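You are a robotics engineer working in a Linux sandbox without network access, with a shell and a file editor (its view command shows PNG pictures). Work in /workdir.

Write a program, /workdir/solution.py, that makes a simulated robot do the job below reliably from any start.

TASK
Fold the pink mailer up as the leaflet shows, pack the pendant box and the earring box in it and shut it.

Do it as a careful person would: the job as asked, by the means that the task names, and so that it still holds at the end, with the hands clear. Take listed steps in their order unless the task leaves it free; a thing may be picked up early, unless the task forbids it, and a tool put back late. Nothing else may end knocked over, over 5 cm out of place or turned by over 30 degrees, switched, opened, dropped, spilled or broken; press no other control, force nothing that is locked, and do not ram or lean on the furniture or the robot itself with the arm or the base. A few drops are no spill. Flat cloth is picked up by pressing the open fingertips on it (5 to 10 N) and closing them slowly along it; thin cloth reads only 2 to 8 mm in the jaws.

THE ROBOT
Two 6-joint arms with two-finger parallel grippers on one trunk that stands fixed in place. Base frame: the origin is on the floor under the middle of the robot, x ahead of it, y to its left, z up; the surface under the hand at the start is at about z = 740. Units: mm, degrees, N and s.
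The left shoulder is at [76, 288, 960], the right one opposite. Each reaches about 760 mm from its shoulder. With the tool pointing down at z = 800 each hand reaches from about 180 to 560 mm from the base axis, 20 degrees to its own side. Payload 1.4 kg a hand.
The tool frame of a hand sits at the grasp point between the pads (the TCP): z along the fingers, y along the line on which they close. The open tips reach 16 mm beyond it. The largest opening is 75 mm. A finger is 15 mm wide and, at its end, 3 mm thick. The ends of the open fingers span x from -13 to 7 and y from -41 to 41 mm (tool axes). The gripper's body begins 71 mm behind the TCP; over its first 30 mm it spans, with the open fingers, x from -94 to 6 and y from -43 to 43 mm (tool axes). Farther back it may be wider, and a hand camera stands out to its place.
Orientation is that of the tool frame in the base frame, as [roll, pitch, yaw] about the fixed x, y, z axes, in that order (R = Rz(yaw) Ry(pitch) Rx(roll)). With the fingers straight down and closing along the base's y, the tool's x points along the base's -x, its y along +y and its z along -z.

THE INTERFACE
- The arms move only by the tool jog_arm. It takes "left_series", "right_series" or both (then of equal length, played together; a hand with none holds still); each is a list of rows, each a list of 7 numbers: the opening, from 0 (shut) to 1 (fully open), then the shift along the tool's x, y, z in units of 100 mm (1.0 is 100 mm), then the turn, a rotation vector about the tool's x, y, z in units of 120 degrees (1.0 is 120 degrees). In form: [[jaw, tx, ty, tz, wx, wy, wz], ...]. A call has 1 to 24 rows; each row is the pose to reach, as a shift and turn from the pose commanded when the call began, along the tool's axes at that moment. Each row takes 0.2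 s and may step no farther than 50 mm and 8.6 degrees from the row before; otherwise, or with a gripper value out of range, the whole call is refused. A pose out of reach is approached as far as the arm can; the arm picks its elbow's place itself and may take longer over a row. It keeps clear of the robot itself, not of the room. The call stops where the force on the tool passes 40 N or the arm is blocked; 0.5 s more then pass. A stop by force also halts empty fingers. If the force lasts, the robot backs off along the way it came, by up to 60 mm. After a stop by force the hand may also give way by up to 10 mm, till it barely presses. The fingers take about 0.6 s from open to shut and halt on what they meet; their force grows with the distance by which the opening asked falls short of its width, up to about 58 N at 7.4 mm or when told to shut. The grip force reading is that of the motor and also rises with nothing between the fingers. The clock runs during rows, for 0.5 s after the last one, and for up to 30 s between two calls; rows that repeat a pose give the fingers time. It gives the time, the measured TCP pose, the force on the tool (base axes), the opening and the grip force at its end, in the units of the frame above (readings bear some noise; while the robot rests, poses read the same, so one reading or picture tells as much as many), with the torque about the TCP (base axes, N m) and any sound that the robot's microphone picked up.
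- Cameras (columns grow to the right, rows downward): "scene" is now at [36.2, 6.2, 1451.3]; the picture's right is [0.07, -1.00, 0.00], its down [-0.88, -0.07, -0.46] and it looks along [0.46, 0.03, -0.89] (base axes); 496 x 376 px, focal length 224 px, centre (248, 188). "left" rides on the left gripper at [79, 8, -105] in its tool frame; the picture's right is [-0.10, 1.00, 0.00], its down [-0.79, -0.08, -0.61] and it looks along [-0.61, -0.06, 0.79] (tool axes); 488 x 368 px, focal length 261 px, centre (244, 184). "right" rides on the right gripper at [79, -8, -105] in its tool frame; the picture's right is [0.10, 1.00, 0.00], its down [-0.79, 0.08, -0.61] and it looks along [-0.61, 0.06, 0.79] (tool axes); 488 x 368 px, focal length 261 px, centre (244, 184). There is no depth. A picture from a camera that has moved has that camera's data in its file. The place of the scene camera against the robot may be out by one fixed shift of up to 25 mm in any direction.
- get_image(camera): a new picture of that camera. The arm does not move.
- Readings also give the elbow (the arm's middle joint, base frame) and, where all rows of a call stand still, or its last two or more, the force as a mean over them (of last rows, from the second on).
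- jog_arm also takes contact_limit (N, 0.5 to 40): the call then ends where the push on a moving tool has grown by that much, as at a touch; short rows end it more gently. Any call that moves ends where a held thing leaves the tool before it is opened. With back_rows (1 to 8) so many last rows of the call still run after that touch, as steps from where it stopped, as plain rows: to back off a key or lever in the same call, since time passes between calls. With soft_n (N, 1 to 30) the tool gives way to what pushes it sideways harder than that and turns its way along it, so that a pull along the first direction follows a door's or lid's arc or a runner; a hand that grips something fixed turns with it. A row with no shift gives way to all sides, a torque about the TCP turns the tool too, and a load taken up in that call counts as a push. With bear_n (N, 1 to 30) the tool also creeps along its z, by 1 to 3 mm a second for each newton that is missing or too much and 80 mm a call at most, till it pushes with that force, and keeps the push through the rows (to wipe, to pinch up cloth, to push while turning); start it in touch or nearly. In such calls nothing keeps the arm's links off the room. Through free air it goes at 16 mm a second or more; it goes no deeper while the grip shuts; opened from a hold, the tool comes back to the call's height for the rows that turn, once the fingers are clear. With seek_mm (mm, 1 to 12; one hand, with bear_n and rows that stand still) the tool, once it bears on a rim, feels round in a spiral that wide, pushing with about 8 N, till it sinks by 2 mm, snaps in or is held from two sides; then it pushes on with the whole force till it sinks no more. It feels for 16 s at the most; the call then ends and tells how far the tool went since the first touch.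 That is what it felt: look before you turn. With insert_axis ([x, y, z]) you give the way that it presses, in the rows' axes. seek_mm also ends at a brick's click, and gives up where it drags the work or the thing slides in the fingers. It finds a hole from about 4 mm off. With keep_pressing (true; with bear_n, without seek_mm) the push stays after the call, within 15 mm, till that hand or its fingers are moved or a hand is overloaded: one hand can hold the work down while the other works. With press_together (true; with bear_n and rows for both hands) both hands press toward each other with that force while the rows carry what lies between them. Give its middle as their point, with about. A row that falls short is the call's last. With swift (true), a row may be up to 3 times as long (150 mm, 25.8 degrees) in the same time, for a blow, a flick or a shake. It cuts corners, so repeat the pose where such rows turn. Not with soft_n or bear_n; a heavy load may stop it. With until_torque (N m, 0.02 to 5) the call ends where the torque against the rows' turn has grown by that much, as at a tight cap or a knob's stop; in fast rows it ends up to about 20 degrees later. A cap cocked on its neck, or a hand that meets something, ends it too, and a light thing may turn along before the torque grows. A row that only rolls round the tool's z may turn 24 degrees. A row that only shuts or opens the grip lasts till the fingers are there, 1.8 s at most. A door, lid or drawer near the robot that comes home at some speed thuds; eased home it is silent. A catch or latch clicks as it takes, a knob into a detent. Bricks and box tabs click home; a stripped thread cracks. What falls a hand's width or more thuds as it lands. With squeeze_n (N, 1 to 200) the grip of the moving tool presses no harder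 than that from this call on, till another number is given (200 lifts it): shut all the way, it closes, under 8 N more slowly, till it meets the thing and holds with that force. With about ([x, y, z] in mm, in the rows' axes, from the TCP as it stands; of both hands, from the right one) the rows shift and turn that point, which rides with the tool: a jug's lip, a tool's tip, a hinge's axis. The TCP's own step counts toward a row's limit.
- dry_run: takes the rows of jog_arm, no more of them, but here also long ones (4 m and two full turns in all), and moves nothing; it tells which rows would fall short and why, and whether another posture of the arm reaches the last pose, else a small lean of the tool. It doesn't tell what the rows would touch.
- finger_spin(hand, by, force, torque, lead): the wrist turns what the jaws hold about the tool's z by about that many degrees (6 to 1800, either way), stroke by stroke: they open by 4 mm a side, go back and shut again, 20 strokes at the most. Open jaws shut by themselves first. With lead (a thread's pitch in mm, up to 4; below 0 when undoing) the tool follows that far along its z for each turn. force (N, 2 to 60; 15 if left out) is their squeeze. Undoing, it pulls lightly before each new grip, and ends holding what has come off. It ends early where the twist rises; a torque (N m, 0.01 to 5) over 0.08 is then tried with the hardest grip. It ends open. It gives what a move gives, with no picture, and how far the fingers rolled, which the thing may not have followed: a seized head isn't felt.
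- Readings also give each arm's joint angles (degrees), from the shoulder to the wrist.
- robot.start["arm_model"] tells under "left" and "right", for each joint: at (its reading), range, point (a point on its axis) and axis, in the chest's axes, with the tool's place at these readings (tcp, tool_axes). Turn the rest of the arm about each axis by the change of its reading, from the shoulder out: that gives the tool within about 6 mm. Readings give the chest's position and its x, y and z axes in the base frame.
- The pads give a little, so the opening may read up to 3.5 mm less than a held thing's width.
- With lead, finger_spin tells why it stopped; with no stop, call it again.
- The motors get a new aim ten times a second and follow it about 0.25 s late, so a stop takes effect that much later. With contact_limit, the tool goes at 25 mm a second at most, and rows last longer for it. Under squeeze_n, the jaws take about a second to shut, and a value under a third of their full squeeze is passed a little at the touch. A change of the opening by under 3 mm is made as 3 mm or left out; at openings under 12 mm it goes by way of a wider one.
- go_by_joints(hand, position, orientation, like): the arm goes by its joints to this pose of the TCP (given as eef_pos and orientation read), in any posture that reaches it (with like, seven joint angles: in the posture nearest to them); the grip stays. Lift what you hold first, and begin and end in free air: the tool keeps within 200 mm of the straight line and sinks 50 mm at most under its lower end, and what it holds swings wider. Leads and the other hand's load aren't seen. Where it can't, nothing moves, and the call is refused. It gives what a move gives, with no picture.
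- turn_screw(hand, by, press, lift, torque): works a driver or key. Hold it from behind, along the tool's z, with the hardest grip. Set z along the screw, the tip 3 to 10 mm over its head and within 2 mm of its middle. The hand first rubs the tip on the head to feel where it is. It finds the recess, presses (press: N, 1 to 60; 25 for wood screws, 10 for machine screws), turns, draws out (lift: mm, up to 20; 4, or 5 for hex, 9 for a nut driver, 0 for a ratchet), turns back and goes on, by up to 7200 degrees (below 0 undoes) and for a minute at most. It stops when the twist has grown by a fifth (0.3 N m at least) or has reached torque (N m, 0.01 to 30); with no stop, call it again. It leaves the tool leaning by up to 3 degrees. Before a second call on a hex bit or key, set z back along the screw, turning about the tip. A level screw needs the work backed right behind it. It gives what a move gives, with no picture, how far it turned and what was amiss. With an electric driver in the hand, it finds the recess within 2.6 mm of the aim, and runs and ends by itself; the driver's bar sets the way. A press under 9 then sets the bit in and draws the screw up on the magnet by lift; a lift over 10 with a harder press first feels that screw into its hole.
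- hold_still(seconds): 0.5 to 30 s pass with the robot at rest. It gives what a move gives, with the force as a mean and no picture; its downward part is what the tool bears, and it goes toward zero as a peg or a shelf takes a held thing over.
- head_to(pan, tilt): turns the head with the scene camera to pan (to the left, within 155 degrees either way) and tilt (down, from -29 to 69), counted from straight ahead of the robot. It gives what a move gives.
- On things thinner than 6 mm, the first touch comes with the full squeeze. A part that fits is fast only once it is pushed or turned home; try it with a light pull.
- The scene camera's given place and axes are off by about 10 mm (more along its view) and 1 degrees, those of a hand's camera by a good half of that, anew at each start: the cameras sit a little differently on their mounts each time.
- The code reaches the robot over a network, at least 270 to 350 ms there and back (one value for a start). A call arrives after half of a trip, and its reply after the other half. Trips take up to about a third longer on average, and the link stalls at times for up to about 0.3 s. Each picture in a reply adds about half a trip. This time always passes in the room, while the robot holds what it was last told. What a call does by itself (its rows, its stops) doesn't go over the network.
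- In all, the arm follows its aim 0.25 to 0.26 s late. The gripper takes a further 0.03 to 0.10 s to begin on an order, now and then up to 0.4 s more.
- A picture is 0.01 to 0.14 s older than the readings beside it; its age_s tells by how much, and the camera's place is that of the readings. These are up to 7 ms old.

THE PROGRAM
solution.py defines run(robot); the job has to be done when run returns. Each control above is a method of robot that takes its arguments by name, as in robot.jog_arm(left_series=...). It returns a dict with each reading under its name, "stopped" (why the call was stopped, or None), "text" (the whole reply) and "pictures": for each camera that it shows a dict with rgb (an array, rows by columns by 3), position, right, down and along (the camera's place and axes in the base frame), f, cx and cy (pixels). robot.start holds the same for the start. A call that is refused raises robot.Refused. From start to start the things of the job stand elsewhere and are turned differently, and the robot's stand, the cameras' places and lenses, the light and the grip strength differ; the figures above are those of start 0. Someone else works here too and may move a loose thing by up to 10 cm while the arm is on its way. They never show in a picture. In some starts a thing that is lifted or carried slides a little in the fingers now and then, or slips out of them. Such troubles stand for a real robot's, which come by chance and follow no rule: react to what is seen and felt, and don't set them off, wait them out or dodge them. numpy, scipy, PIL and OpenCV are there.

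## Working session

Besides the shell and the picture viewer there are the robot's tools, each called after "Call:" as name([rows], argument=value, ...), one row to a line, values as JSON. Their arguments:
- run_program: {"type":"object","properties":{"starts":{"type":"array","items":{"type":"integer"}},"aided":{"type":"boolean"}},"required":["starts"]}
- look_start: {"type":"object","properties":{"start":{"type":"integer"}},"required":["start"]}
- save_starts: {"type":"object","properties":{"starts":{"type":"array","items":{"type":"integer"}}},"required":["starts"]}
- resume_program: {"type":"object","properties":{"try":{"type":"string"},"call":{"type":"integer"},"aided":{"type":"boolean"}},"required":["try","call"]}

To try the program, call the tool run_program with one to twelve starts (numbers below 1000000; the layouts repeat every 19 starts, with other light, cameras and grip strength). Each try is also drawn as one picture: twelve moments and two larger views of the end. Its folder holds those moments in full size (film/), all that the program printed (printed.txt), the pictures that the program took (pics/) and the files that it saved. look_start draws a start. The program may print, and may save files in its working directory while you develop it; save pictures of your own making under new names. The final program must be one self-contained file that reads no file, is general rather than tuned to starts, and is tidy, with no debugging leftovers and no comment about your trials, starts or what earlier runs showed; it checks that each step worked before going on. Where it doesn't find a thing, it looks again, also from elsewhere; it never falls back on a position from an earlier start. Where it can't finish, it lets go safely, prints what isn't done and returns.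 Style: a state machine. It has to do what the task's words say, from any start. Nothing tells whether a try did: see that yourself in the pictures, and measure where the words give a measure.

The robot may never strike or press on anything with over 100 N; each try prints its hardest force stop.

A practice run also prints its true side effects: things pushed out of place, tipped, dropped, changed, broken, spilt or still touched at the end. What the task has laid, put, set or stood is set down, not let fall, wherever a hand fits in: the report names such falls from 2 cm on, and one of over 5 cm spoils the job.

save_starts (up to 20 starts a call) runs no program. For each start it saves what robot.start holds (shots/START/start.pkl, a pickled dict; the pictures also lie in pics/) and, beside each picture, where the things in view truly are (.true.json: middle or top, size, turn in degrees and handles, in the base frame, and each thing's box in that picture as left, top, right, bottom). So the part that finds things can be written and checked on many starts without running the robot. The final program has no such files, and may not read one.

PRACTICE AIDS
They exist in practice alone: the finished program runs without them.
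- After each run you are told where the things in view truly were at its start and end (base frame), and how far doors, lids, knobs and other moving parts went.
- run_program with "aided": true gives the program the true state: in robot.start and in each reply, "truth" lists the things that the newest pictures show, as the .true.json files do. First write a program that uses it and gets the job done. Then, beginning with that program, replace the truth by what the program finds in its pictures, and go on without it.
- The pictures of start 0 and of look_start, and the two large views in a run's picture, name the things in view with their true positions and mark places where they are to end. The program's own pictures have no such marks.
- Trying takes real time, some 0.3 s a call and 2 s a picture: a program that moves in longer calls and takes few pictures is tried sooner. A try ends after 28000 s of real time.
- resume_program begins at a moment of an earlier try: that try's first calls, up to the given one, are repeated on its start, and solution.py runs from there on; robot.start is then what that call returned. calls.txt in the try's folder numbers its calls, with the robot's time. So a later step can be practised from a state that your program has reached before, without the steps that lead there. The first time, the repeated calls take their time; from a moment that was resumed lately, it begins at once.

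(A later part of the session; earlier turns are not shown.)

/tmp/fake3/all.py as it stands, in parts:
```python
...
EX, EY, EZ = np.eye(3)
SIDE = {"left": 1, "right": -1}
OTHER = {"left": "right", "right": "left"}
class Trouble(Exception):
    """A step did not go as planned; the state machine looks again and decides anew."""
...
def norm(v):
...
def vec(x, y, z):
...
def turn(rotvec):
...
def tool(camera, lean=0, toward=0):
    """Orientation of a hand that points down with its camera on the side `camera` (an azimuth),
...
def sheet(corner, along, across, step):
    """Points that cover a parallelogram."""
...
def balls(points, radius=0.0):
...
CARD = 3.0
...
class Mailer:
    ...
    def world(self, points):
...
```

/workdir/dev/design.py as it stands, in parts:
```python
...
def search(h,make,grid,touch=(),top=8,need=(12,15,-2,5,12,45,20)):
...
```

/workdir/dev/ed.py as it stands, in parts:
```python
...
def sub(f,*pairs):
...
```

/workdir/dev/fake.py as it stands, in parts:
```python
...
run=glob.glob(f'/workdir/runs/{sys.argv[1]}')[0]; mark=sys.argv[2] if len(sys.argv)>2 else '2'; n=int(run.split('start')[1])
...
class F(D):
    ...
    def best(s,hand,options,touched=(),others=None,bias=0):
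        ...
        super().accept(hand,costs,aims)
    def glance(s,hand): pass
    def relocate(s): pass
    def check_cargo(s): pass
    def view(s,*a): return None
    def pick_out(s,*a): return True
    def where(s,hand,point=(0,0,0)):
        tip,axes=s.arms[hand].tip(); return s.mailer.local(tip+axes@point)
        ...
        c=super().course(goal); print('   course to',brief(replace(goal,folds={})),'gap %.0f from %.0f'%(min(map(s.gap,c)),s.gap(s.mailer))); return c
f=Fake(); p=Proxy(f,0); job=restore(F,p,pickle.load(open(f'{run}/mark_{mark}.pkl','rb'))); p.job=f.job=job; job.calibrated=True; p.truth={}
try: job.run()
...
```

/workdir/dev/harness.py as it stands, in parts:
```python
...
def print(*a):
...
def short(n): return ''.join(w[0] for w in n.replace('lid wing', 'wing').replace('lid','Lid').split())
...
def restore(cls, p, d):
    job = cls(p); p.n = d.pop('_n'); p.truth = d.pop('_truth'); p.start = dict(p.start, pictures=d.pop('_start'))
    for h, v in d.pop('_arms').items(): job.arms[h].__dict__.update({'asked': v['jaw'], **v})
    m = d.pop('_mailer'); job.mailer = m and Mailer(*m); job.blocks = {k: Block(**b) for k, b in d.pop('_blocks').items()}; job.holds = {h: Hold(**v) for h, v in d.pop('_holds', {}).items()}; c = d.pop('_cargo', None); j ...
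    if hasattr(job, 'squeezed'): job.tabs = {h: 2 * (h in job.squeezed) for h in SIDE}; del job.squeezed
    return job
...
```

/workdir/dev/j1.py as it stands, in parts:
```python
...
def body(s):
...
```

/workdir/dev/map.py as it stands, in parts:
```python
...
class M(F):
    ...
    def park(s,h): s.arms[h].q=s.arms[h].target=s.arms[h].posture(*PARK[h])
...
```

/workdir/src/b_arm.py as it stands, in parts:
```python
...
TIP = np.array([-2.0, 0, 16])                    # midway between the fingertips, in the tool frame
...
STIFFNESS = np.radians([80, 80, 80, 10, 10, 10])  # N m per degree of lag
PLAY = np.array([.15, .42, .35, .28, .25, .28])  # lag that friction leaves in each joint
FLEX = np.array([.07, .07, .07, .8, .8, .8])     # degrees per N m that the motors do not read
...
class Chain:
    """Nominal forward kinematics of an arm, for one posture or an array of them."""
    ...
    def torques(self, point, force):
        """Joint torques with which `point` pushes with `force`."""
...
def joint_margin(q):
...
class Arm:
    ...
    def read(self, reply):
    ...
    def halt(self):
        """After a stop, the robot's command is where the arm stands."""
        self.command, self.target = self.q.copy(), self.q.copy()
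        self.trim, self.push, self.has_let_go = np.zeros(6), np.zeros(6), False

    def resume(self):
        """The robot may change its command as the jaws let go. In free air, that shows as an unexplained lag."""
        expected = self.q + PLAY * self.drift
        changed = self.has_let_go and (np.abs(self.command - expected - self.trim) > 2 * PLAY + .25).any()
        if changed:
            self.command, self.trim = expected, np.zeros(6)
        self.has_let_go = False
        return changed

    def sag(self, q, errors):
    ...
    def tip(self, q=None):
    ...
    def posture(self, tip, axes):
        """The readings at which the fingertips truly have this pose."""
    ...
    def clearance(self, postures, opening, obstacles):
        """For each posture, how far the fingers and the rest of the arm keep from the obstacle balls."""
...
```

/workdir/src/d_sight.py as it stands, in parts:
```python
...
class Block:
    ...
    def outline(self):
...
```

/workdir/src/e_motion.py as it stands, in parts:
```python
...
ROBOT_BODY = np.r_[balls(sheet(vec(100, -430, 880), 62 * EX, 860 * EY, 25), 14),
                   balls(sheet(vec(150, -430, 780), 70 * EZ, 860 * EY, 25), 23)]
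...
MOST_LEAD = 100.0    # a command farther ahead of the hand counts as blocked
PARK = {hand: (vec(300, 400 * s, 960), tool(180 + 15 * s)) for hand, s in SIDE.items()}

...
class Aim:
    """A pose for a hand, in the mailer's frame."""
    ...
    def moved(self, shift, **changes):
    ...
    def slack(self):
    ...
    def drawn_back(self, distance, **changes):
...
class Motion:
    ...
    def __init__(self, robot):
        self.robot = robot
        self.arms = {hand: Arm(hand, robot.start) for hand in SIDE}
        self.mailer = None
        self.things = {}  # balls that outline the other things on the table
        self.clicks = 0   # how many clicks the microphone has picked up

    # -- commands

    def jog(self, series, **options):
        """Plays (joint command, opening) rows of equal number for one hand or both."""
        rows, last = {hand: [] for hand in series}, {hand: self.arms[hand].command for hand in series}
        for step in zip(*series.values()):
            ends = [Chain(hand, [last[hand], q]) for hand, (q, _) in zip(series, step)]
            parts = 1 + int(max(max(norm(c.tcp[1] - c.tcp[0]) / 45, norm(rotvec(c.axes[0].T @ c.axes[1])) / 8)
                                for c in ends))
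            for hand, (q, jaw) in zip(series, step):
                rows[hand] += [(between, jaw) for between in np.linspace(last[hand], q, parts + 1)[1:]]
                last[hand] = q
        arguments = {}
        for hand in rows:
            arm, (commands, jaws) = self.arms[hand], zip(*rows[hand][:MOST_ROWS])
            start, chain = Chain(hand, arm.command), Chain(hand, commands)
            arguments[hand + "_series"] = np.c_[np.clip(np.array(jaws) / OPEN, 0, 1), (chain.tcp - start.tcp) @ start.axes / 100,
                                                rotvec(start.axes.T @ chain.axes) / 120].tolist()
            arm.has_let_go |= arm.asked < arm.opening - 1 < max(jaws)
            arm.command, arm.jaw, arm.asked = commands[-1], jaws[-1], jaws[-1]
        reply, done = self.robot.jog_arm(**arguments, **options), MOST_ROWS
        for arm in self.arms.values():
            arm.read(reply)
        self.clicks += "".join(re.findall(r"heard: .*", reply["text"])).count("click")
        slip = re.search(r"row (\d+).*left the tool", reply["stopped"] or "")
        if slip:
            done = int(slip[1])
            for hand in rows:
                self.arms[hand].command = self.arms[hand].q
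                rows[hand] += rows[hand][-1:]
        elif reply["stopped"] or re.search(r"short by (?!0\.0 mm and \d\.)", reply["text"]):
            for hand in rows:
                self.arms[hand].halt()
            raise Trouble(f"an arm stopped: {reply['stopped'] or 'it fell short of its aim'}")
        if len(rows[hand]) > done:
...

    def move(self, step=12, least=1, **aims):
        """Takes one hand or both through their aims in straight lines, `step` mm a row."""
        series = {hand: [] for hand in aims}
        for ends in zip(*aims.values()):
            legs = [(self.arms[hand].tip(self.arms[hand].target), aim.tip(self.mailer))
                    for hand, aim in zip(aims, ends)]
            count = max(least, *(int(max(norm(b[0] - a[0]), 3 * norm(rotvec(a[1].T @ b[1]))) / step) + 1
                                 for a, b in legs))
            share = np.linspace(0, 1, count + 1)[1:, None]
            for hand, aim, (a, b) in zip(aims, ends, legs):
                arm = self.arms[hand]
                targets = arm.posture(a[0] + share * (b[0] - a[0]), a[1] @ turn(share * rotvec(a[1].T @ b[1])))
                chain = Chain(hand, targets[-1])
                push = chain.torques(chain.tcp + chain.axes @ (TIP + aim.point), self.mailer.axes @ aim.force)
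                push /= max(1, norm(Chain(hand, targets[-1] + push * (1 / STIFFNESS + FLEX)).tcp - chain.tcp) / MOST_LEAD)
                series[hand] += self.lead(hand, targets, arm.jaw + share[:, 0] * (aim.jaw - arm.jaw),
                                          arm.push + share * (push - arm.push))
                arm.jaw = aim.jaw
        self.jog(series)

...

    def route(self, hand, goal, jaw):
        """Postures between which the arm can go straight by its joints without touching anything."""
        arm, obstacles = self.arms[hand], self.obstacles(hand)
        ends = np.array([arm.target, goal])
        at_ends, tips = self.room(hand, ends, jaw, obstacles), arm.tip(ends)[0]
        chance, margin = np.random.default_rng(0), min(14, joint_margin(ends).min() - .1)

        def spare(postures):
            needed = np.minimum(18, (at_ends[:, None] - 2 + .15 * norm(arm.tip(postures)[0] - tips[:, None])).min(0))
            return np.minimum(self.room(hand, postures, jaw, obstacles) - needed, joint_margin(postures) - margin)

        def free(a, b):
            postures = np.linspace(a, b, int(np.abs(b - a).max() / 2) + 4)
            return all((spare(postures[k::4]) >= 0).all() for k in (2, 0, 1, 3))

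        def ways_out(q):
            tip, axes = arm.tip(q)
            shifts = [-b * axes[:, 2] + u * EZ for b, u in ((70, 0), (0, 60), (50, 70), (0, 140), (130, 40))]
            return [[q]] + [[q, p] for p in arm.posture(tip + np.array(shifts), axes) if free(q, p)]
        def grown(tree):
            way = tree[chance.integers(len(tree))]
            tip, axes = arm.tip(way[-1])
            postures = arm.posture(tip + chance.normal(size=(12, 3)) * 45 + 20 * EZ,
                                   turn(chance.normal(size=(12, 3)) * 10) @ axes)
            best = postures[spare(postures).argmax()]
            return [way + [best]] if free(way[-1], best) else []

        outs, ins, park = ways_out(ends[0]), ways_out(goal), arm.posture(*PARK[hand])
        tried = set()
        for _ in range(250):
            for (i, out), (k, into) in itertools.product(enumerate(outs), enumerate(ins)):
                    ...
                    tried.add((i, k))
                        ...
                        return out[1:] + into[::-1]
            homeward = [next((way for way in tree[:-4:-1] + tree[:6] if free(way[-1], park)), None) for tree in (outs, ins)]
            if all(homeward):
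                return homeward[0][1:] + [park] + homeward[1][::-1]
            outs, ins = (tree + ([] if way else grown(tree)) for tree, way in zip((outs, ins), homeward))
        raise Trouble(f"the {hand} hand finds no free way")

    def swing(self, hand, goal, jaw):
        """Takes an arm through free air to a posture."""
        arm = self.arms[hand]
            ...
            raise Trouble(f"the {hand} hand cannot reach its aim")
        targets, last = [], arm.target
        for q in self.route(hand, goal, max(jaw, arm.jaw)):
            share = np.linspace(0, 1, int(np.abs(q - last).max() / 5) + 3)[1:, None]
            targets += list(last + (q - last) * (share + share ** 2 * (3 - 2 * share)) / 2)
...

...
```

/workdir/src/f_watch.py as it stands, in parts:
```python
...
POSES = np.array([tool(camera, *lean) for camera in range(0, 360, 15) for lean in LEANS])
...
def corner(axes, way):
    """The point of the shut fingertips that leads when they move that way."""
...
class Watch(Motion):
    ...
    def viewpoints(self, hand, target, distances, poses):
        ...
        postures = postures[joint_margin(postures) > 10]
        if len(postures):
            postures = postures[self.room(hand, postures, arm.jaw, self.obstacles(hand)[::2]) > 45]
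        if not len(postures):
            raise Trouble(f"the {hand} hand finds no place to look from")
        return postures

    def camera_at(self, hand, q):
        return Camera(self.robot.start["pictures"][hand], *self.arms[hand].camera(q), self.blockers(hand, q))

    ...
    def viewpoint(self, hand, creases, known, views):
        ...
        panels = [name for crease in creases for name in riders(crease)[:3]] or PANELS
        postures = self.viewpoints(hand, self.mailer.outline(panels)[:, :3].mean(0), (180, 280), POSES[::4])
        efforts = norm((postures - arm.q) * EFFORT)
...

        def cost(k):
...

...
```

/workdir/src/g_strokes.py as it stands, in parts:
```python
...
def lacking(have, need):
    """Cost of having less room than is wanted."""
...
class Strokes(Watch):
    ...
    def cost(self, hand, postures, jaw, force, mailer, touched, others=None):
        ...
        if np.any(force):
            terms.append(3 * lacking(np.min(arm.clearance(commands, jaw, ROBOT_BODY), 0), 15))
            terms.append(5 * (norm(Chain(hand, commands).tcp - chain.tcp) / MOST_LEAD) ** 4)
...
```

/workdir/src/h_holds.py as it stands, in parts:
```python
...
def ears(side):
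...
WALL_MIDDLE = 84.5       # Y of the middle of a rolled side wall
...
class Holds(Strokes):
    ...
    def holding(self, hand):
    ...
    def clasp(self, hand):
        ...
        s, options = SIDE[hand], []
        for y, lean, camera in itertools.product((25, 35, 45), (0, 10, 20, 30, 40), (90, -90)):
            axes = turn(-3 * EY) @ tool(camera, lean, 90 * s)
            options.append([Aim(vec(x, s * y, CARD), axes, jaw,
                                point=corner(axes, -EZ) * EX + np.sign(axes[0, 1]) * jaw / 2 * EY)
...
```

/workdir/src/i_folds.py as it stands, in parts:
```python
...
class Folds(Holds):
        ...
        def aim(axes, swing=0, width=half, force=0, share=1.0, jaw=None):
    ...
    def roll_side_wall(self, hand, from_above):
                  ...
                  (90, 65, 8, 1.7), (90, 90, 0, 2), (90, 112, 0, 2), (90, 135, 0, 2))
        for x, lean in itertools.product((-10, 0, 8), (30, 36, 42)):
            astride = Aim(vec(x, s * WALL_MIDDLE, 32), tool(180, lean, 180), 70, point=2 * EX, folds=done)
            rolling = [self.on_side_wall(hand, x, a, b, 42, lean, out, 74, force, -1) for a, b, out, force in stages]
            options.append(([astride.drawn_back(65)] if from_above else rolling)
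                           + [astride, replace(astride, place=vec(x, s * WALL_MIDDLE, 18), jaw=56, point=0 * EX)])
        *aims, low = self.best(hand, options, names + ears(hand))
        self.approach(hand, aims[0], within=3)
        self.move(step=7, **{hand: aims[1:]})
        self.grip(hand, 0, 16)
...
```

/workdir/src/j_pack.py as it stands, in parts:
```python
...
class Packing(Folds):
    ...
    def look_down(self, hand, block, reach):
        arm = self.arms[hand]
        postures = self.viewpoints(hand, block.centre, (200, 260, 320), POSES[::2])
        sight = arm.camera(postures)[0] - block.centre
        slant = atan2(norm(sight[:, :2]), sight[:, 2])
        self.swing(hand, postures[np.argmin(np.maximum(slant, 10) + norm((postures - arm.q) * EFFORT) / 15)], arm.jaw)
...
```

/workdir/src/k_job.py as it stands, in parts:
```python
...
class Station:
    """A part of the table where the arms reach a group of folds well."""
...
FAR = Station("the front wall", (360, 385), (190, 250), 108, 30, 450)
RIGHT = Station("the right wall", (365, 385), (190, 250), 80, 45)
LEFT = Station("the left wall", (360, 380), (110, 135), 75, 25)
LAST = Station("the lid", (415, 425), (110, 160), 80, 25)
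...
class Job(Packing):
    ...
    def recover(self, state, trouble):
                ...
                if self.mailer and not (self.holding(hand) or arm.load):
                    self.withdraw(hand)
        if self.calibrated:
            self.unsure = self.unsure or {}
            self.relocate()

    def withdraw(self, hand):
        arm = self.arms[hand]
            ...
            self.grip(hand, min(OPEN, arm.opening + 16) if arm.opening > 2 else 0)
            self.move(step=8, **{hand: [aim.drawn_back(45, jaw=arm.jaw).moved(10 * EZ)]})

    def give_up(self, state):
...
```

```bash
cd /workdir; cat dev/ed.py; cat > /tmp/e.py <<'E'
exec(open('dev/ed.py').read())
sub('b', '''        self.trim, self.push, self.has_let_go = np.zeros(6), np.zeros(6), False

    def resume(self):
        """The robot may change its command as the jaws let go. In free air, that shows as an unexplained lag."""
        expected = self.q + PLAY * self.drift
        changed = self.has_let_go and (np.abs(self.command - expected - self.trim) > 2 * PLAY + .25).any()
        if changed:
            self.command, self.trim = expected, np.zeros(6)
        self.has_let_go = False
        return changed
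''', '''        self.trim, self.push, self.adrift = np.zeros(6), np.zeros(6), False

    def fall_short(self, before, last, distance):
        """The call has ended so far short of its last command."""
        self.halt()
        length = norm(Chain(self.hand, last).tcp - Chain(self.hand, before).tcp)
        self.command, self.adrift = last + (before - last) * min(distance / (length + .1), 1), True

    def resume(self):
        """The robot may change its command as the jaws let go. In free air, that shows as an unexplained lag."""
        expected = self.q + PLAY * self.drift
        changed = self.adrift and (np.abs(self.command - expected - self.trim) > 2 * PLAY + .25).any()
        if changed:
            self.command, self.trim = expected, np.zeros(6)
        self.adrift = False
        return changed
''')
sub('e', '''PARK = {hand: (vec(300, 400 * s, 960), tool(180 + 15 * s)) for hand, s in SIDE.items()}''',
'''PARK = np.array([-22.0, 8, 100, 66, 90, -8])''',
'''        rows, last = {hand: [] for hand in series}, {hand: self.arms[hand].command for hand in series}
''', '''        first = {hand: self.arms[hand].command for hand in series}
        rows, last = {hand: [] for hand in series}, dict(first)
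''',
'arm.has_let_go |=', 'arm.adrift |=',
'''        if slip:
''', '''        short = re.search(r"(\\w+) hand out of reach.*?row (\\d+).*?short by (?!0\\.0 mm and \\d\\.)([\\d.]+)", reply["text"])
        if slip:
''',
'''        elif reply["stopped"] or re.search(r"short by (?!0\\.0 mm and \\d\\.)", reply["text"]):
            for hand in rows:
                self.arms[hand].halt()
            raise Trouble(f"an arm stopped: {reply['stopped'] or 'it fell short of its aim'}")
''', '''        elif short:
            for hand in rows:
                commands = [first[hand]] + [q for q, _ in rows[hand][:int(short[2])]]
                self.arms[hand].fall_short(*commands[-2:], float(short[3]) * (hand == short[1]))
            raise (Crowded if "other arm" in reply["text"] else Trouble)(f"the {short[1]} hand fell short of its aim")
        elif reply["stopped"]:
            for hand in rows:
                self.arms[hand].halt()
            raise Trouble(f"an arm stopped: {reply['stopped']}")
''',
'''                chain = Chain(hand, targets[-1])
                push = chain.torques(chain.tcp + chain.axes @ (TIP + aim.point), self.mailer.axes @ aim.force)
                push /= max(1, norm(Chain(hand, targets[-1] + push * (1 / STIFFNESS + FLEX)).tcp - chain.tcp) / MOST_LEAD)
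''', '''                push = self.torques(hand, targets[-1], aim)
''',
'''    def move(self, step''', '''    def torques(self, hand, q, aim):
        """Torques for the aim's push, or for as much of it as keeps the command near and off the robot's body."""
        chain = Chain(hand, q)
        push = chain.torques(chain.tcp + chain.axes @ (TIP + aim.point), self.mailer.axes @ aim.force)
        pushes = np.linspace(0, 1, 21)[:, None] * push
        commands = q + pushes * (1 / STIFFNESS + FLEX)
        room = self.arms[hand].clearance(commands, aim.jaw, ROBOT_BODY).min(0)
        able = (room >= min(room[0], -4)) & (norm(Chain(hand, commands).tcp - chain.tcp) < MOST_LEAD)
        return pushes[able][-1]

    def move(self, step''',
'''    def route(self, hand, goal, jaw):
        """Postures between which the arm can go straight by its joints without touching anything."""
        arm, obstacles = self.arms[hand], self.obstacles(hand)
        ends = np.array([arm.target, goal])
        at_ends, tips = self.room(hand, ends, jaw, obstacles), arm.tip(ends)[0]
        chance, margin = np.random.default_rng(0), min(14, joint_margin(ends).min() - .1)

        def spare(postures):
            needed = np.minimum(18, (at_ends[:, None] - 2 + .15 * norm(arm.tip(postures)[0] - tips[:, None])).min(0))
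            return np.minimum(self.room(hand, postures, jaw, obstacles) - needed, joint_margin(postures) - margin)
''', '''    def apart(self, hand, postures, jaw):
        """For each posture, how far the arm keeps from the other one."""
        other = self.arms[OTHER[hand]]
        return self.arms[hand].clearance(postures, jaw, other.outline(other.q, other.jaw)).min(0)

    def route(self, hand, goal, jaw, berth):
        """Postures between which the arm can go straight by its joints, with a berth for the other arm; or None."""
        arm, obstacles, ends = self.arms[hand], self.obstacles(hand), np.array([self.arms[hand].target, goal])
        margin = min(14, joint_margin(ends).min() - .1)

        def rooms(postures):
            return np.array([self.room(hand, postures, jaw, obstacles), self.apart(hand, postures, jaw) - berth])

        at_ends, tips = rooms(ends), arm.tip(ends)[0]

        def spare(postures):
            needed = np.minimum(18, (at_ends[..., None] - 2 + .15 * norm(arm.tip(postures)[0] - tips[:, None])).min(1))
            return np.minimum((rooms(postures) - needed).min(0), joint_margin(postures) - margin)
''',
'''arm.posture(tip + chance.normal(size=(12, 3)) * 45 + 20 * EZ,
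                                   turn(chance.normal(size=(12, 3)) * 10) @ axes)''', '''arm.posture(tip + self.chance.normal(size=(12, 3)) * 45 + 20 * EZ,
                                   turn(self.chance.normal(size=(12, 3)) * 10) @ axes)''',
'tree[chance.integers', 'tree[self.chance.integers',
'''        self.clicks = 0   # how many clicks the microphone has picked up
''', '''        self.clicks = 0   # how many clicks the microphone has picked up
        self.chance = np.random.default_rng(0)
''',
'''        outs, ins, park = ways_out(ends[0]), ways_out(goal), arm.posture(*PARK[hand])
        tried = set()
        for _ in range(250):''', '''        outs, ins, tried = ways_out(ends[0]), ways_out(goal), set()
        for _ in range(150):''',
'if free(way[-1], park))', 'if free(way[-1], PARK))', '+ [park] +', '+ [PARK] +',
'''        raise Trouble(f"the {hand} hand finds no free way")

    def swing''', '''        return None

    def swing''',
'''        targets, last = [], arm.target
        for q in self.route(hand, goal, max(jaw, arm.jaw)):
''', '''        widest, targets, last = max(jaw, arm.jaw), [], arm.target
        route = self.route(hand, goal, widest, 45) or self.route(hand, goal, widest, 15)
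        if not route:
            raise Crowded(f"the {hand} hand finds no free way")
        for q in route:
''',
'''        arm = self.arms[hand]
        if norm(arm.posture(*PARK[hand]) - arm.target) > 8:
            self.swing(hand, arm.posture(*PARK[hand]), arm.jaw)
''', '''        if norm(PARK - self.arms[hand].target) > 8:
            self.swing(hand, PARK, self.arms[hand].jaw)
''')
sub('f', '''        if len(postures):
            postures = postures[self.room(hand, postures, arm.jaw, self.obstacles(hand)[::2]) > 45]
        if not len(postures):
            raise Trouble(f"the {hand} hand finds no place to look from")
        return postures
''', '''        if len(postures):
            room = np.minimum(self.room(hand, postures, arm.jaw, self.obstacles(hand)[::2]),
                              self.apart(hand, postures, arm.jaw) - 40)
            postures = postures[room > np.clip(np.sort(room)[-40:][0], 25, 45)]
        if not len(postures):
            raise Crowded(f"the {hand} hand finds no place to look from")
        return postures
''', '(180, 280), POSES[::4])', '(180, 270, 360), POSES[::4])')
sub('g', 'terms.append(3 * lacking(np.min(arm.clearance(commands, jaw, ROBOT_BODY), 0), 15))', 'terms.append(3 * lacking(arm.clearance(commands, jaw, ROBOT_BODY).min(0) + 10, 20))')
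sub('i', '''            options.append(([astride.drawn_back(65)] if from_above else rolling)
                           + [astride, replace(astride, place=vec(x, s * WALL_MIDDLE, 18), jaw=56, point=0 * EX)])
''', '''            low = replace(astride, place=vec(x, s * WALL_MIDDLE, 18), jaw=56, point=0 * EX, force=-15 * EZ)
            options.append(([astride.drawn_back(65)] if from_above else rolling) + [astride, low])
''', 'itertools.product((-10, 0, 8), (30, 36, 42))', 'itertools.product((-10, 0, 8), (24, 30, 36, 42))',
'''        *aims, low = self.best(hand, options, names + ears(hand))
''', '''        *aims, low = self.best(hand, options, names + ears(hand))
        low = low.slack()
''')
sub('k', 'LEFT = Station("the left wall", (360, 380)', 'LEFT = Station("the left wall", (375, 390)',
'''                    self.withdraw(hand)
''', '''                    self.withdraw(hand)
        for hand in [*SIDE, *SIDE] * isinstance(trouble, Crowded):
            with suppress(Trouble, self.robot.Refused):
                if not self.holding(hand):
                    self.park(hand)
''',
'''            self.move(step=8, **{hand: [aim.drawn_back(45, jaw=arm.jaw).moved(10 * EZ)]})
''', '''            aims = [aim.drawn_back(back, jaw=arm.jaw).moved(up * EZ) for back, up in ((45, 10), (25, 30), (0, 45))]
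            postures = np.array([self.posture(hand, aim) for aim in aims])
            room = np.minimum(self.room(hand, postures, arm.jaw, obstacles), 3 * joint_margin(postures))
            self.move(step=8, **{hand: [aims[np.argmax(np.minimum(room, 12) + [6, 3, 0])]]})
''',
'''        arm = self.arms[hand]
        for _ in range(2):
            if self.room(hand, arm.q[None], arm.opening, self.obstacles(hand))[0] > 12:
''', '''        arm, obstacles = self.arms[hand], self.obstacles(hand)
        for _ in range(2):
            if self.room(hand, arm.q[None], arm.opening, obstacles)[0] > 12:
''')
E
python3 /tmp/e.py; grep -n "class Trouble" -A3 src/*.py; grep -n "PARK\|has_let_go\|chance" src/*.py dev/j1.py dev/harness.py dev/fake.py dev/map.py; cat src/j_pack.py
```

```text
"""helper for edits"""
def sub(f,*pairs):
    import glob
    f=glob.glob(f'/workdir/src/{f}*.py')[0] if len(f)==1 else '/workdir/'+f; s=open(f).read()
    for a,b in zip(pairs[::2],pairs[1::2]):
        assert s.count(a)==1,(s.count(a),a); s=s.replace(a,b)
    open(f,'w').write(s)
def between(f,start,end,new):
    import glob
    f=glob.glob(f'/workdir/src/{f}*.py')[0] if len(f)==1 else '/workdir/'+f; s=open(f).read()
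    a=s.index(start); b=s.index(end,a+1) if end else len(s); open(f,'w').write(s[:a]+new+s[b:])
src/a_geom.py:28:class Trouble(Exception):
src/a_geom.py-29-    """A step did not go as planned; the state machine looks again and decides anew."""
src/a_geom.py-30-
src/a_geom.py-31-
src/e_motion.py:8:PARK = np.array([-22.0, 8, 100, 66, 90, -8])
src/e_motion.py:46:        self.chance = np.random.default_rng(0)
src/e_motion.py:219:            way = tree[self.chance.integers(len(tree))]
src/e_motion.py:221:            postures = arm.posture(tip + self.chance.normal(size=(12, 3)) * 45 + 20 * EZ,
src/e_motion.py:222:                                   turn(self.chance.normal(size=(12, 3)) * 10) @ axes)
src/e_motion.py:233:            homeward = [next((way for way in tree[:-4:-1] + tree[:6] if free(way[-1], PARK)), None) for tree in (outs, ins)]
src/e_motion.py:235:                return homeward[0][1:] + [PARK] + homeward[1][::-1]
src/e_motion.py:261:        if norm(PARK - self.arms[hand].target) > 8:
src/e_motion.py:262:            self.swing(hand, PARK, self.arms[hand].jaw)
dev/map.py:13:    def park(s,h): s.arms[h].q=s.arms[h].target=s.arms[h].posture(*PARK[h])
# ---------------------------------------------------------------- packing

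SLOTS = {"pendant box": (6, 30), "earring box": (6, -32.5)}  # where the boxes go, in the mailer's frame
BOX_SQUEEZE = 20


class Packing(Folds):
    """Finds the boxes, and lays them in the mailer."""

    def __init__(self, robot):
        super().__init__(robot)
        self.packed = set()
        self.cargo = None  # the hand that carries a box, the box's name, and the aims at which it is taken and put

    def floor_at(self, point):
        if (np.abs(self.mailer.local(point)[:2]) < (HALF_LENGTH, HALF_WIDTH)).all():
            return CARD
        return SIZES["board"][2] if "board" in self.blocks and self.blocks["board"].bears(point) else 0

    def pick_out(self, view, block, reach):
        """Notes the box, if the view shows it within `reach` mm of this place."""
        block, score = find_block(view, block, reach)
        if score > 1.1:
            self.note(find_block(view, replace(block, floor=self.floor_at(block.centre)), 12)[0])
        return score > 1.1

    def look_down(self, hand, block, reach):
        arm = self.arms[hand]
        postures = self.viewpoints(hand, block.centre, (200, 260, 320), POSES[::2])
        sight = arm.camera(postures)[0] - block.centre
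        slant = atan2(norm(sight[:, :2]), sight[:, 2])
        self.swing(hand, postures[np.argmin(np.maximum(slant, 10) + norm((postures - arm.q) * EFFORT) / 15)], arm.jaw)
        return self.pick_out(self.view(hand), block, reach)

    def find_box(self, hand, name):
        """Looks for a box where it was last seen, in the mailer, and then all over the table."""
        if name in self.blocks and self.look_down(hand, self.blocks[name], 120):
            return
        if self.look_down(hand, Block(name, self.mailer.x, self.mailer.y, 0, CARD), 80):
            return
        self.park(hand)
        for pan, tilt in HEAD_POSES[1:] + HEAD_POSES[:1]:
            self.robot.head_to(pan=pan, tilt=tilt)
            if self.pick_out(self.view("scene"), Block(name, 420, 0, 0, 0), 380) and self.look_down(hand, self.blocks[name], 60):
                return
        raise Trouble(f"the {name} is nowhere in sight")

    def in_its_slot(self, name):
        block = self.blocks[name]
        corners = self.mailer.local(Mailer(block.x, block.y, block.yaw).world(block.face(0, 100)))
        return norm(corners.mean(0)[:2] - SLOTS[name]) < 20 and (np.abs(corners[:, :2]) < (HALF_LENGTH, 80)).all()

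    def take_box(self, hand, name):
        self.find_box(hand, name)
        if self.in_its_slot(name):
            return self.packed.add(name)
        block, (width, length, _), options = self.blocks[name], SIZES[name], []
        centre = self.mailer.local(block.centre) * [1, 1, 0] + (block.floor + 3.5) * EZ
        for yaw, lean in itertools.product(range(90, 450, 90 if width == length else 180), (26, 32, 38, 44)):
            axes, spin = tool(180, lean, 180), turn((block.yaw + yaw - self.mailer.yaw) * EZ)
            point = corner(axes, -EZ) * EX
            put = Aim(vec(*SLOTS[name], CARD + 3.5) - 5 * EX, axes, width + 4, point=point)
            options.append([Aim(centre - 5 * spin[:, 0], spin @ axes, OPEN, point=point), put.moved(80 * EZ), put])
        things, self.things = self.things, {key: thing for key, thing in self.things.items() if key not in (name, "board")}
        try:
            take, _, put = self.best(hand, options)
        finally:
            self.things = things
        self.travel(hand, take.moved(50 * EZ))
        if not self.pick_out(self.view(hand), block, 20) or norm(self.blocks[name].centre - block.centre) > 8:
            raise Trouble(f"the {name} is not where it was")
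        take = take.moved((self.blocks[name].centre - block.centre) @ self.mailer.axes * [1, 1, 0])
        self.move(**{hand: [take.moved(22 * EZ)]})
        self.settle(hand, 1.5)
        self.move(step=6, **{hand: [take]})
        self.settle(hand, 1.5)
        self.grip(hand, 0, BOX_SQUEEZE)
        self.cargo, self.arms[hand].load = (hand, name, take.tip(self.mailer), put), 50
        self.things.pop(name, None)
        self.check_cargo()
        self.move(step=8, **{hand: [take.moved(40 * EZ if block.floor != CARD else 85 * EZ, jaw=0)]})
        self.check_cargo()

    def check_cargo(self):
        hand, name = self.cargo[:2]
        if abs(self.arms[hand].opening - SIZES[name][0] + 1) > 4:
            self.cargo, self.arms[hand].load = None, 0
            self.grip(hand, OPEN)
            raise Trouble(f"the {name} is not in the jaws")

    def put_box(self, hand):
        _, name, _, put = self.cargo
        held = replace(put, jaw=0)
        self.travel(hand, held.moved((-26, 0, 125)))
        self.check_cargo()
        self.move(**{hand: [held.moved(80 * EZ)]})
        self.glance(hand)
        self.move(**{hand: [held.moved(80 * EZ)]})
        self.settle(hand, 1.5)
        self.check_cargo()
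        self.move(step=8, **{hand: [held.moved(8 * EZ)]})
        self.settle(hand, 1.5)
        self.move(least=3, **{hand: [held.pushing(-2 * EZ)]})
        self.cargo, self.arms[hand].load = None, 0
        self.note(Block(name, *self.mailer.world(vec(*SLOTS[name], 0))[:2], self.mailer.yaw + 90, CARD))
        self.grip(hand, put.jaw + 2)
        self.move(step=8, **{hand: [put.moved(80 * EZ, jaw=put.jaw + 2)]})

    def put_box_back(self):
        hand, _, (tip, axes), _ = self.cargo
        aim = Aim(self.mailer.local(tip), self.mailer.axes.T @ axes)
        self.travel(hand, aim.moved(70 * EZ))
        self.move(step=8, **{hand: [aim]})
        self.cargo, self.arms[hand].load = None, 0
        self.grip(hand, OPEN)
        self.move(**{hand: [aim.moved(50 * EZ, jaw=OPEN)]})
```

```bash
cd /workdir; cat > /tmp/e.py <<'E'
exec(open('dev/ed.py').read())
sub('a', '''decides anew."""
''', '''decides anew."""


class Crowded(Trouble):
    """The arms are in each other's way."""
''')
sub('dev/map.py', 's.arms[h].posture(*PARK[h])', 'PARK')
sub('dev/harness.py', "{'asked': v['jaw'], **v}", "{'asked': v['jaw'], 'adrift': False, **v}")
E
python3 /tmp/e.py; timeout 500 python3 dev/fake.py 103_start12 13 | cut -c1-150 | head -70
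```

```text
13 clasp the front wall [call 278 t 0 cpu 1]
STOPPED
end calls 278 t 0 cpu 1
```

```bash
cd /workdir; sed -i 's/job.calibrated=True;/job.calibrated=True; job.troubles=0; job.attempts.clear();/' dev/fake.py; timeout 500 python3 dev/fake.py 103_start12 13 | cut -c1-110 | grep -v "^plan . cost \[[0-9 ]*\] lean.*zzz" | awk '/^plan/{m=0; for(i=4;i<=NF;i++){if($i=="lean")break; v=$i; gsub(/[\[\]]/,"",v); if(v+0>m)m=v+0}; printf " {%s %d}", $2, m; next} {printf "\n%s", $0}'
```

```text
13 clasp the front wall [call 278 t 0 cpu 1] {l 23}
14 fold the right back ear in [call 286 t 25 cpu 2] {r 31}
lag 0.0
15 fold the right front ear in [call 292 t 43 cpu 4] {r 29}
lag -0.0
16 set the back wall upright [call 301 t 79 cpu 6] {r 44}
lag -0.0
17 raise the right wall [call 307 t 103 cpu 7] {r 31}
18 roll the right wall [call 315 t 129 cpu 8]
     aim 4 joint/table/things/other/body/fingers/cmd/lead [ 0  0  0 62  0  0  0  0] q [ 59  68  39  51 123  51
     aim 5 joint/table/things/other/body/fingers/cmd/lead [ 0  0  0 80  0  0  0  0] q [ 59  68  43  47 123  51
     aim 6 joint/table/things/other/body/fingers/cmd/lead [ 0  0  0 83  0  0  0  0] q [ 58  66  50  41 123  50
     aim 7 joint/table/things/other/body/fingers/cmd/lead [ 0  0  0 75  1  0] q [ 58  68  48  41 123  51]
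     aim 8 joint/table/things/other/body/fingers/cmd/lead [ 0  0  0 69  5  3  0  9] q [ 58  69  50  39 123  51 {r 86}
press [ 8. -84.5 10. ] [ 8. -84.5 10. ] 0.0 [0. 0. 0. 0. 0. 0.]
press [ 8. -84.5 10. ] [ 8. -84.5 10. ] 0.0 [0. 0. 0. 0. 0. 0.]
press [-42.2 -84.5 73.7] [-42.2 -84.5 73.7] 30.0 [0. 0. 0. 0. 0. 0.]
press [-0. -84.5 81. ] [ 0. -84.5 81. ] 3.0 [0. 0. 0. 0. 0. 0.]
press [-0. -84.5 67. ] [ 0. -84.5 67. ] 3.0 [0. 0. 0. 0. 0. 0.]
press [-0. -84.5 82. ] [ 0. -84.5 82. ] 3.0 [0. 0. 0. 0. 0. 0.]
!! ['latch']
Could not roll the right wall: the tabs of the right wall have not clicked.
STOPPED
end calls 337 t 170 cpu 8
```

```bash
cd /workdir; cat dev/map.py; grep -h -A1 "roll the right wall" runs/103_start*/out.txt | grep plan
```

```text
"""map.py group: worst plan cost of each stroke over stations"""
import sys
G=sys.argv[1]; XS,YS,YAWS=map(eval,sys.argv[2:5]); sys.argv=['','078_start3']
exec(open('/workdir/dev/fake.py').read().split('try: job.run()')[0])
class M(F):
    def accept(s,hand,costs,aims): s.worst=max(s.worst,max(costs))
    def move(s,step=0,least=0,**aims):
        for h,a in aims.items(): s.arms[h].q=s.arms[h].target=s.arms[h].command=s.posture(h,a[-1]); s.arms[h].jaw=s.arms[h].opening=a[-1].jaw
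    def travel(s,h,a): s.move(**{h:[a]})
    def settle(s,*a): pass
    def drive(s,h,a): s.move(**{h:a})
    def grip(s,h,jaw,squeeze=200): s.arms[h].jaw=jaw; return jaw or (66 if squeeze==7 else 9)
    def park(s,h): s.arms[h].q=s.arms[h].target=PARK
job.__class__=M; job.things={}; job.front_edge=float(os.environ.get('EDGE',180)); L,R='left','right'; j=job
W=lambda side:dict.fromkeys(side_wall(side)+ears(side),90); BOX={**W(L),**W(R),'front wall':90,'back wall':90}
S={'1':({},[('hook',lambda:j.hook(L,(180,131.3),90),{'left lid wing':11}),('lift',j.lift_back_wall,{'back wall':48,'left lid wing':18}),('push',lambda:j.push_back_wall(L,False),{})]),
'2':({'back wall':73,'left lid wing':18},[('hook',lambda:j.hook(L,(-80,-135),-90),{'right front ear':11}),('lift',j.lift_front_wall,{'front wall':47,'right front ear':18}),('deep',lambda:j.push_back_wall(L,True),{})]),
'3':({'back wall':94,'left lid wing':18,'front wall':47,'right front ear':18,'left back ear':-40,'right back ear':-40},[('clasp',lambda:j.clasp(L),{'front wall':89}),('bear',lambda:j.fold_ear(R,'right back ear'),{'right back ear':86}),('fear',lambda:j.fold_ear(R,'right front ear'),{'right front ear':86}),('raise',lambda:j.raise_side_wall(R),dict(zip(side_wall(R),(46,11,11)))),('roll',lambda:j.roll_side_wall(R),W(R)),('wall',lambda:j.take_wall(R),{})]),
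'4':({**W(R),'front wall':90,'back wall':90,'left back ear':-40,'left lid wing':18},[('wall',lambda:j.take_wall(R),{}),('wing',lambda:j.open_wing(L),{'left lid wing':-5}),('bear',lambda:j.fold_ear(L,'left back ear'),{'left back ear':86}),('fear',lambda:j.fold_ear(L,'left front ear'),{'left front ear':86}),('raise',lambda:j.raise_side_wall(L),dict(zip(side_wall(L),(46,11,11)))),('roll',lambda:j.roll_side_wall(L),W(L))]),
'5':(BOX,[('wall',lambda:j.take_wall(L),{}),('tuck',lambda:j.fold_tuck_flap(R),{'lid':-4,'tuck flap':57}),('rwing',lambda:j.fold_wing(R),{'right lid wing':92}),('rim',lambda:(j.clear(L),j.take_rim(R)),{}),('lwing',lambda:j.fold_wing(L),{'left lid wing':92}),('lower',lambda:j.press_lid(L,84,1.9),{'lid':46}),('in',lambda:j.tuck_in(L),{'lid':63,'tuck flap':104}),('press',lambda:j.press_lid(L,91,8),{})])}
f0,steps=S[G]; print('group',G,[n for n,_,_ in steps])
for yaw in YAWS:
  for y in YS:
    row=[]
    for x in XS:
        j.holds={}; j.park(L); j.park(R); j.mailer=Mailer(x,y,yaw).folded(f0); cs=[]
        for n,act,out in steps:
            j.worst=0
            if G in '12': j.clear(L,R)
            try: act()
            except Trouble: j.worst=999
            cs.append('%3d'%min(j.worst,999)); j.mailer=j.mailer.folded(out)
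        row.append(f'{x}:'+''.join(c.rjust(4) for c in cs))
    print(f'yaw {yaw} y {y} | '+' | '.join(row),flush=True)
plan r cost [0 0 0 2 5 6 5 5 5] lean 30 to 180 cam -180
plan r cost [0 0 0 2 5 6 5 6 4] lean 30 to 180 cam -180
plan r cost [0 0 0 2 5 7 5 5 5] lean 30 to 180 cam -180
plan r cost [0 0 0 1 5 5 5 5 4] lean 30 to 180 cam -180
plan r cost [0 0 0 2 5 7 5 5 5] lean 30 to 180 cam -180
```

```bash
cd /workdir; sed -i 's/j.roll_side_wall(R)/j.roll_side_wall(R,False)/; s/j.roll_side_wall(L)/j.roll_side_wall(L,False)/' dev/map.py; (timeout 560 python3 dev/map.py 3 "(370,390,410)" "(190,220,235,250)" "(0,)" | grep -v press > /tmp/m3.txt &  timeout 560 python3 dev/map.py 4 "(375,390,405)" "(90,115,140)" "(0,)" | grep -v press > /tmp/m4.txt; wait); cat /tmp/m3.txt /tmp/m4.txt | grep -v "^lag\|aim\|pin"
```

```text
group 3 ['clasp', 'bear', 'fear', 'raise', 'roll', 'wall']
yaw 0 y 190 | 370:  11  21   4   5  21   7 | 390:  11  21   4   3  22   4 | 410:  11  21   4   3  23   4
yaw 0 y 220 | 370:  11  21   4   5  19   7 | 390:  11  20   4   3  23   4 | 410:  11  20   4   3  21   4
yaw 0 y 235 | 370:  12  20   4   5  25   7 | 390:  11  20   4   3  23   4 | 410:  11  20   4   3  22   5
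yaw 0 y 250 | 370:  17  20   4   4  24   7 | 390:  15  20   4   3  24   4 | 410:  13  20   4   3  25   5
group 4 ['wall', 'wing', 'bear', 'fear', 'raise', 'roll']
yaw 0 y 90 | 375:   1   0   7   4   1  13 | 390:   1   0   7   4   1  10 | 405:   1   0  13   4   1   9
yaw 0 y 115 | 375:   1   0  10   4   1  17 | 390:   1   0  10   4   1  12 | 405:   1   0  10   4   4   9
yaw 0 y 140 | 375:   1   0   9   4   6  21 | 390:   1   0   9   4  10  14 | 405:   2   0   9   4  15   9
```

```bash
cd /workdir; cat > /tmp/t3.py <<'E'
import sys
sys.argv=['','103_start12','13']
exec(open('/workdir/dev/fake.py').read().split('try: job.run()')[0])
j=job; hand='left'; s=1; print(j.mailer.x,j.mailer.y,j.arms[hand].errors)
middle = balls(j.mailer.world(sheet(vec(-100, 0, 60), 200 * EX, 200 * EZ, 20)), -10)
for camera,pitch in ((90,-3),(-90,-3),(90,8),(90,16)):
  for y, lean in itertools.product((25, 45), (0, 10, 20, 30, 40)):
    axes = turn(pitch * EY) @ tool(camera, lean, 90 * s)
    a=Aim(vec(-51, s * y, CARD), axes, 3, point=corner(axes, -EZ) * EX)
    q=j.posture(hand,a)[None]; c=j.cost(hand,q,66,np.zeros((1,3)),j.mailer,['front wall'],middle)
    print(camera,pitch,y,lean,np.array(j.terms)[:,0].round().astype(int),q[0].round().astype(int))
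E
python3 /tmp/t3.py; grep -h -A1 "clasp the" runs/103_start*/out.txt | grep plan
```

```text
404.2113448271717 246.65756315670538 [-1.1 -0.2  0.7  3.  -2.5  5.5  4.3  1.5  4.8 -0.2  0.  -0.6  7.8  3.4  1.   0.3 -0.8 -0.2 -0.2 -0.2]
90 -3 25 0 [ 0  0  0 50  0  0] [ 16  25 131  18  93 -80]
90 -3 25 10 [ 0  0  0 69  0  0] [ 11  23 133  17  83 -85]
90 -3 25 20 [ 0  0  0 41  0  0] [  4  22 133  17  72 -92]
90 -3 25 30 [ 0  0  0 43  1  0] [ -2  24 133  19  62 -99]
90 -3 25 40 [ 4  0  0 23  3  0] [  -9   28  130   24   52 -108]
90 -3 45 0 [ 0  0  0 68  0  0] [ 12  24 132  17  93 -84]
90 -3 45 10 [ 0  0  0 50  0  0] [  7  22 133  17  83 -89]
90 -3 45 20 [ 0  0  0 41  0  0] [  0  22 133  18  72 -96]
90 -3 45 30 [ 0  0  0 24  0  1] [  -6   25  131   22   62 -104]
90 -3 45 40 [14  0  0  9  2 15] [ -13   29  128   28   53 -113]
-90 -3 25 0 [ 0  0  0 22  0  7] [ -1  24 133  17  92  82]
-90 -3 25 10 [ 0  0  0 25  0 30] [ -7  26 133  16  82  77]
-90 -3 25 20 [ 0  0  0 45  3 37] [-12  31 130  18  72  71]
-90 -3 25 30 [ 0  0  0 40 10 37] [-17  36 126  21  63  64]
-90 -3 25 40 [ 0  4  0 10 30 37] [-21  44 121  27  55  56]
-90 -3 45 0 [ 0  0  0 22  0 37] [ -6  24 133  17  92  78]
-90 -3 45 10 [ 0  0  0 47  0 37] [-11  27 131  18  82  73]
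-90 -3 45 20 [ 0  0  0 47  1 37] [-16  31 128  20  72  67]
-90 -3 45 30 [ 0  0  0 17  4 37] [-21  38 124  25  64  60]
-90 -3 45 40 [ 0  4  0  3  9 37] [-25  45 118  31  56  52]
90 8 25 0 [ 0  0  0 56  0  0] [ 15  33 118  34  90 -82]
90 8 25 10 [ 0  0  0 72  0  0] [ 10  31 120  33  81 -86]
90 8 25 20 [ 0  0  0 44  0  0] [  4  30 120  33  72 -92]
90 8 25 30 [ 0  0  0 42  0  0] [ -2  32 120  35  63 -99]
90 8 25 40 [ 2  0  0 22  1  0] [  -8   35  118   39   54 -106]
90 8 45 0 [ 0  0  0 74  0  0] [ 11  32 119  33  91 -85]
90 8 45 10 [ 0  0  0 52  0  0] [  6  30 120  33  81 -90]
90 8 45 20 [ 0  0  0 43  0  0] [  0  30 120  34  72 -96]
90 8 45 30 [ 0  0  0 24  0  0] [  -6   32  119   37   63 -103]
90 8 45 40 [8 0 0 9 1 5] [ -11   36  116   42   55 -110]
90 16 25 0 [ 0  0  0 51  0  0] [ 14  39 108  45  89 -83]
90 16 25 10 [ 0  0  0 68  0  0] [  9  37 110  44  80 -87]
90 16 25 20 [ 0  0  0 44  0  0] [  4  37 110  44  71 -92]
90 16 25 30 [ 0  0  0 43  1  0] [ -2  38 110  46  63 -98]
90 16 25 40 [ 1  0  0 22  0  0] [  -7   41  109   49   55 -105]
90 16 45 0 [ 0  0  0 69  0  0] [ 10  38 109  45  90 -86]
90 16 45 10 [ 0  0  0 53  0  0] [  6  37 110  45  81 -90]
90 16 45 20 [ 0  0  0 44  0  0] [  0  37 110  46  72 -96]
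90 16 45 30 [ 0  0  0 25  1  0] [  -5   39  109   48   64 -102]
90 16 45 40 [5 0 0 9 1 2] [ -10   42  107   52   56 -109]
plan l cost [11 10] lean 40 to 94 cam 87
plan l cost [21 23] lean 3 to -180 cam -90
plan l cost [21 23] lean 3 to -180 cam -90
plan l cost [10 10] lean 40 to 94 cam 87
plan l cost [11 10] lean 40 to 94 cam 87
plan l cost [10 10] lean 40 to 94 cam 87
plan l cost [10 10] lean 40 to 94 cam 87
```

```bash
cd /workdir; cat > /tmp/e.py <<'E'
exec(open('dev/ed.py').read())
sub('h', '''        for y, lean, camera in itertools.product((25, 35, 45), (0, 10, 20, 30, 40), (90, -90)):
            axes = turn(-3 * EY) @ tool(camera, lean, 90 * s)
''', '''        for y, lean in itertools.product((25, 35, 45), (25, 30, 35, 40)):
            axes = turn(-3 * EY) @ tool(90 * s, lean, 90 * s)
''')
sub('k', '(365, 385), (190, 250), 80, 45)', '(365, 385), (190, 240), 80, 45)')
E
python3 /tmp/e.py; cat > dev/fk.sh <<'E'
timeout 560 python3 dev/fake.py "$@" | grep -v "^lag\|^press\|pin at" | cut -c1-130 | awk '/^plan/{m=0; for(i=4;i<=NF;i++){if($i=="lean")break; v=$i; gsub(/[\[\]]/,"",v); if(v+0>m)m=v+0}; printf " {%s %d}", $2, m; next} {printf "\n%s", $0}'
E
chmod +x dev/fk.sh; sed -i 's/^    def glance(s,hand): pass/    def glance(s,hand): pass\n    def seat_tabs(s,*a): s.clicks+=2; super().seat_tabs(*a)/' dev/fake.py; dev/fk.sh 103_start12 13 "left wall"; python3 dev/mk.py j1
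```

```text
13 clasp the front wall [call 278 t 0 cpu 1] {l 23}
14 fold the right back ear in [call 286 t 25 cpu 2] {r 6}
15 fold the right front ear in [call 292 t 48 cpu 4] {r 5}
16 set the back wall upright [call 298 t 69 cpu 6] {r 44}
17 raise the right wall [call 305 t 96 cpu 7] {r 6}
18 roll the right wall [call 314 t 118 cpu 8] {r 23}
19 hold the right wall [call 332 t 158 cpu 9] {r 6}
20 open the left lid wing [call 337 t 167 cpu 10] {l 0}
21 fold the left back ear in [call 346 t 190 cpu 13] {l 10}
22 fold the left front ear in [call 352 t 213 cpu 17] {l 4}
23 move the mailer to work on the left wall [call 358 t 232 cpu 21]
STOPPED
end calls 358 t 232 cpu 21
```

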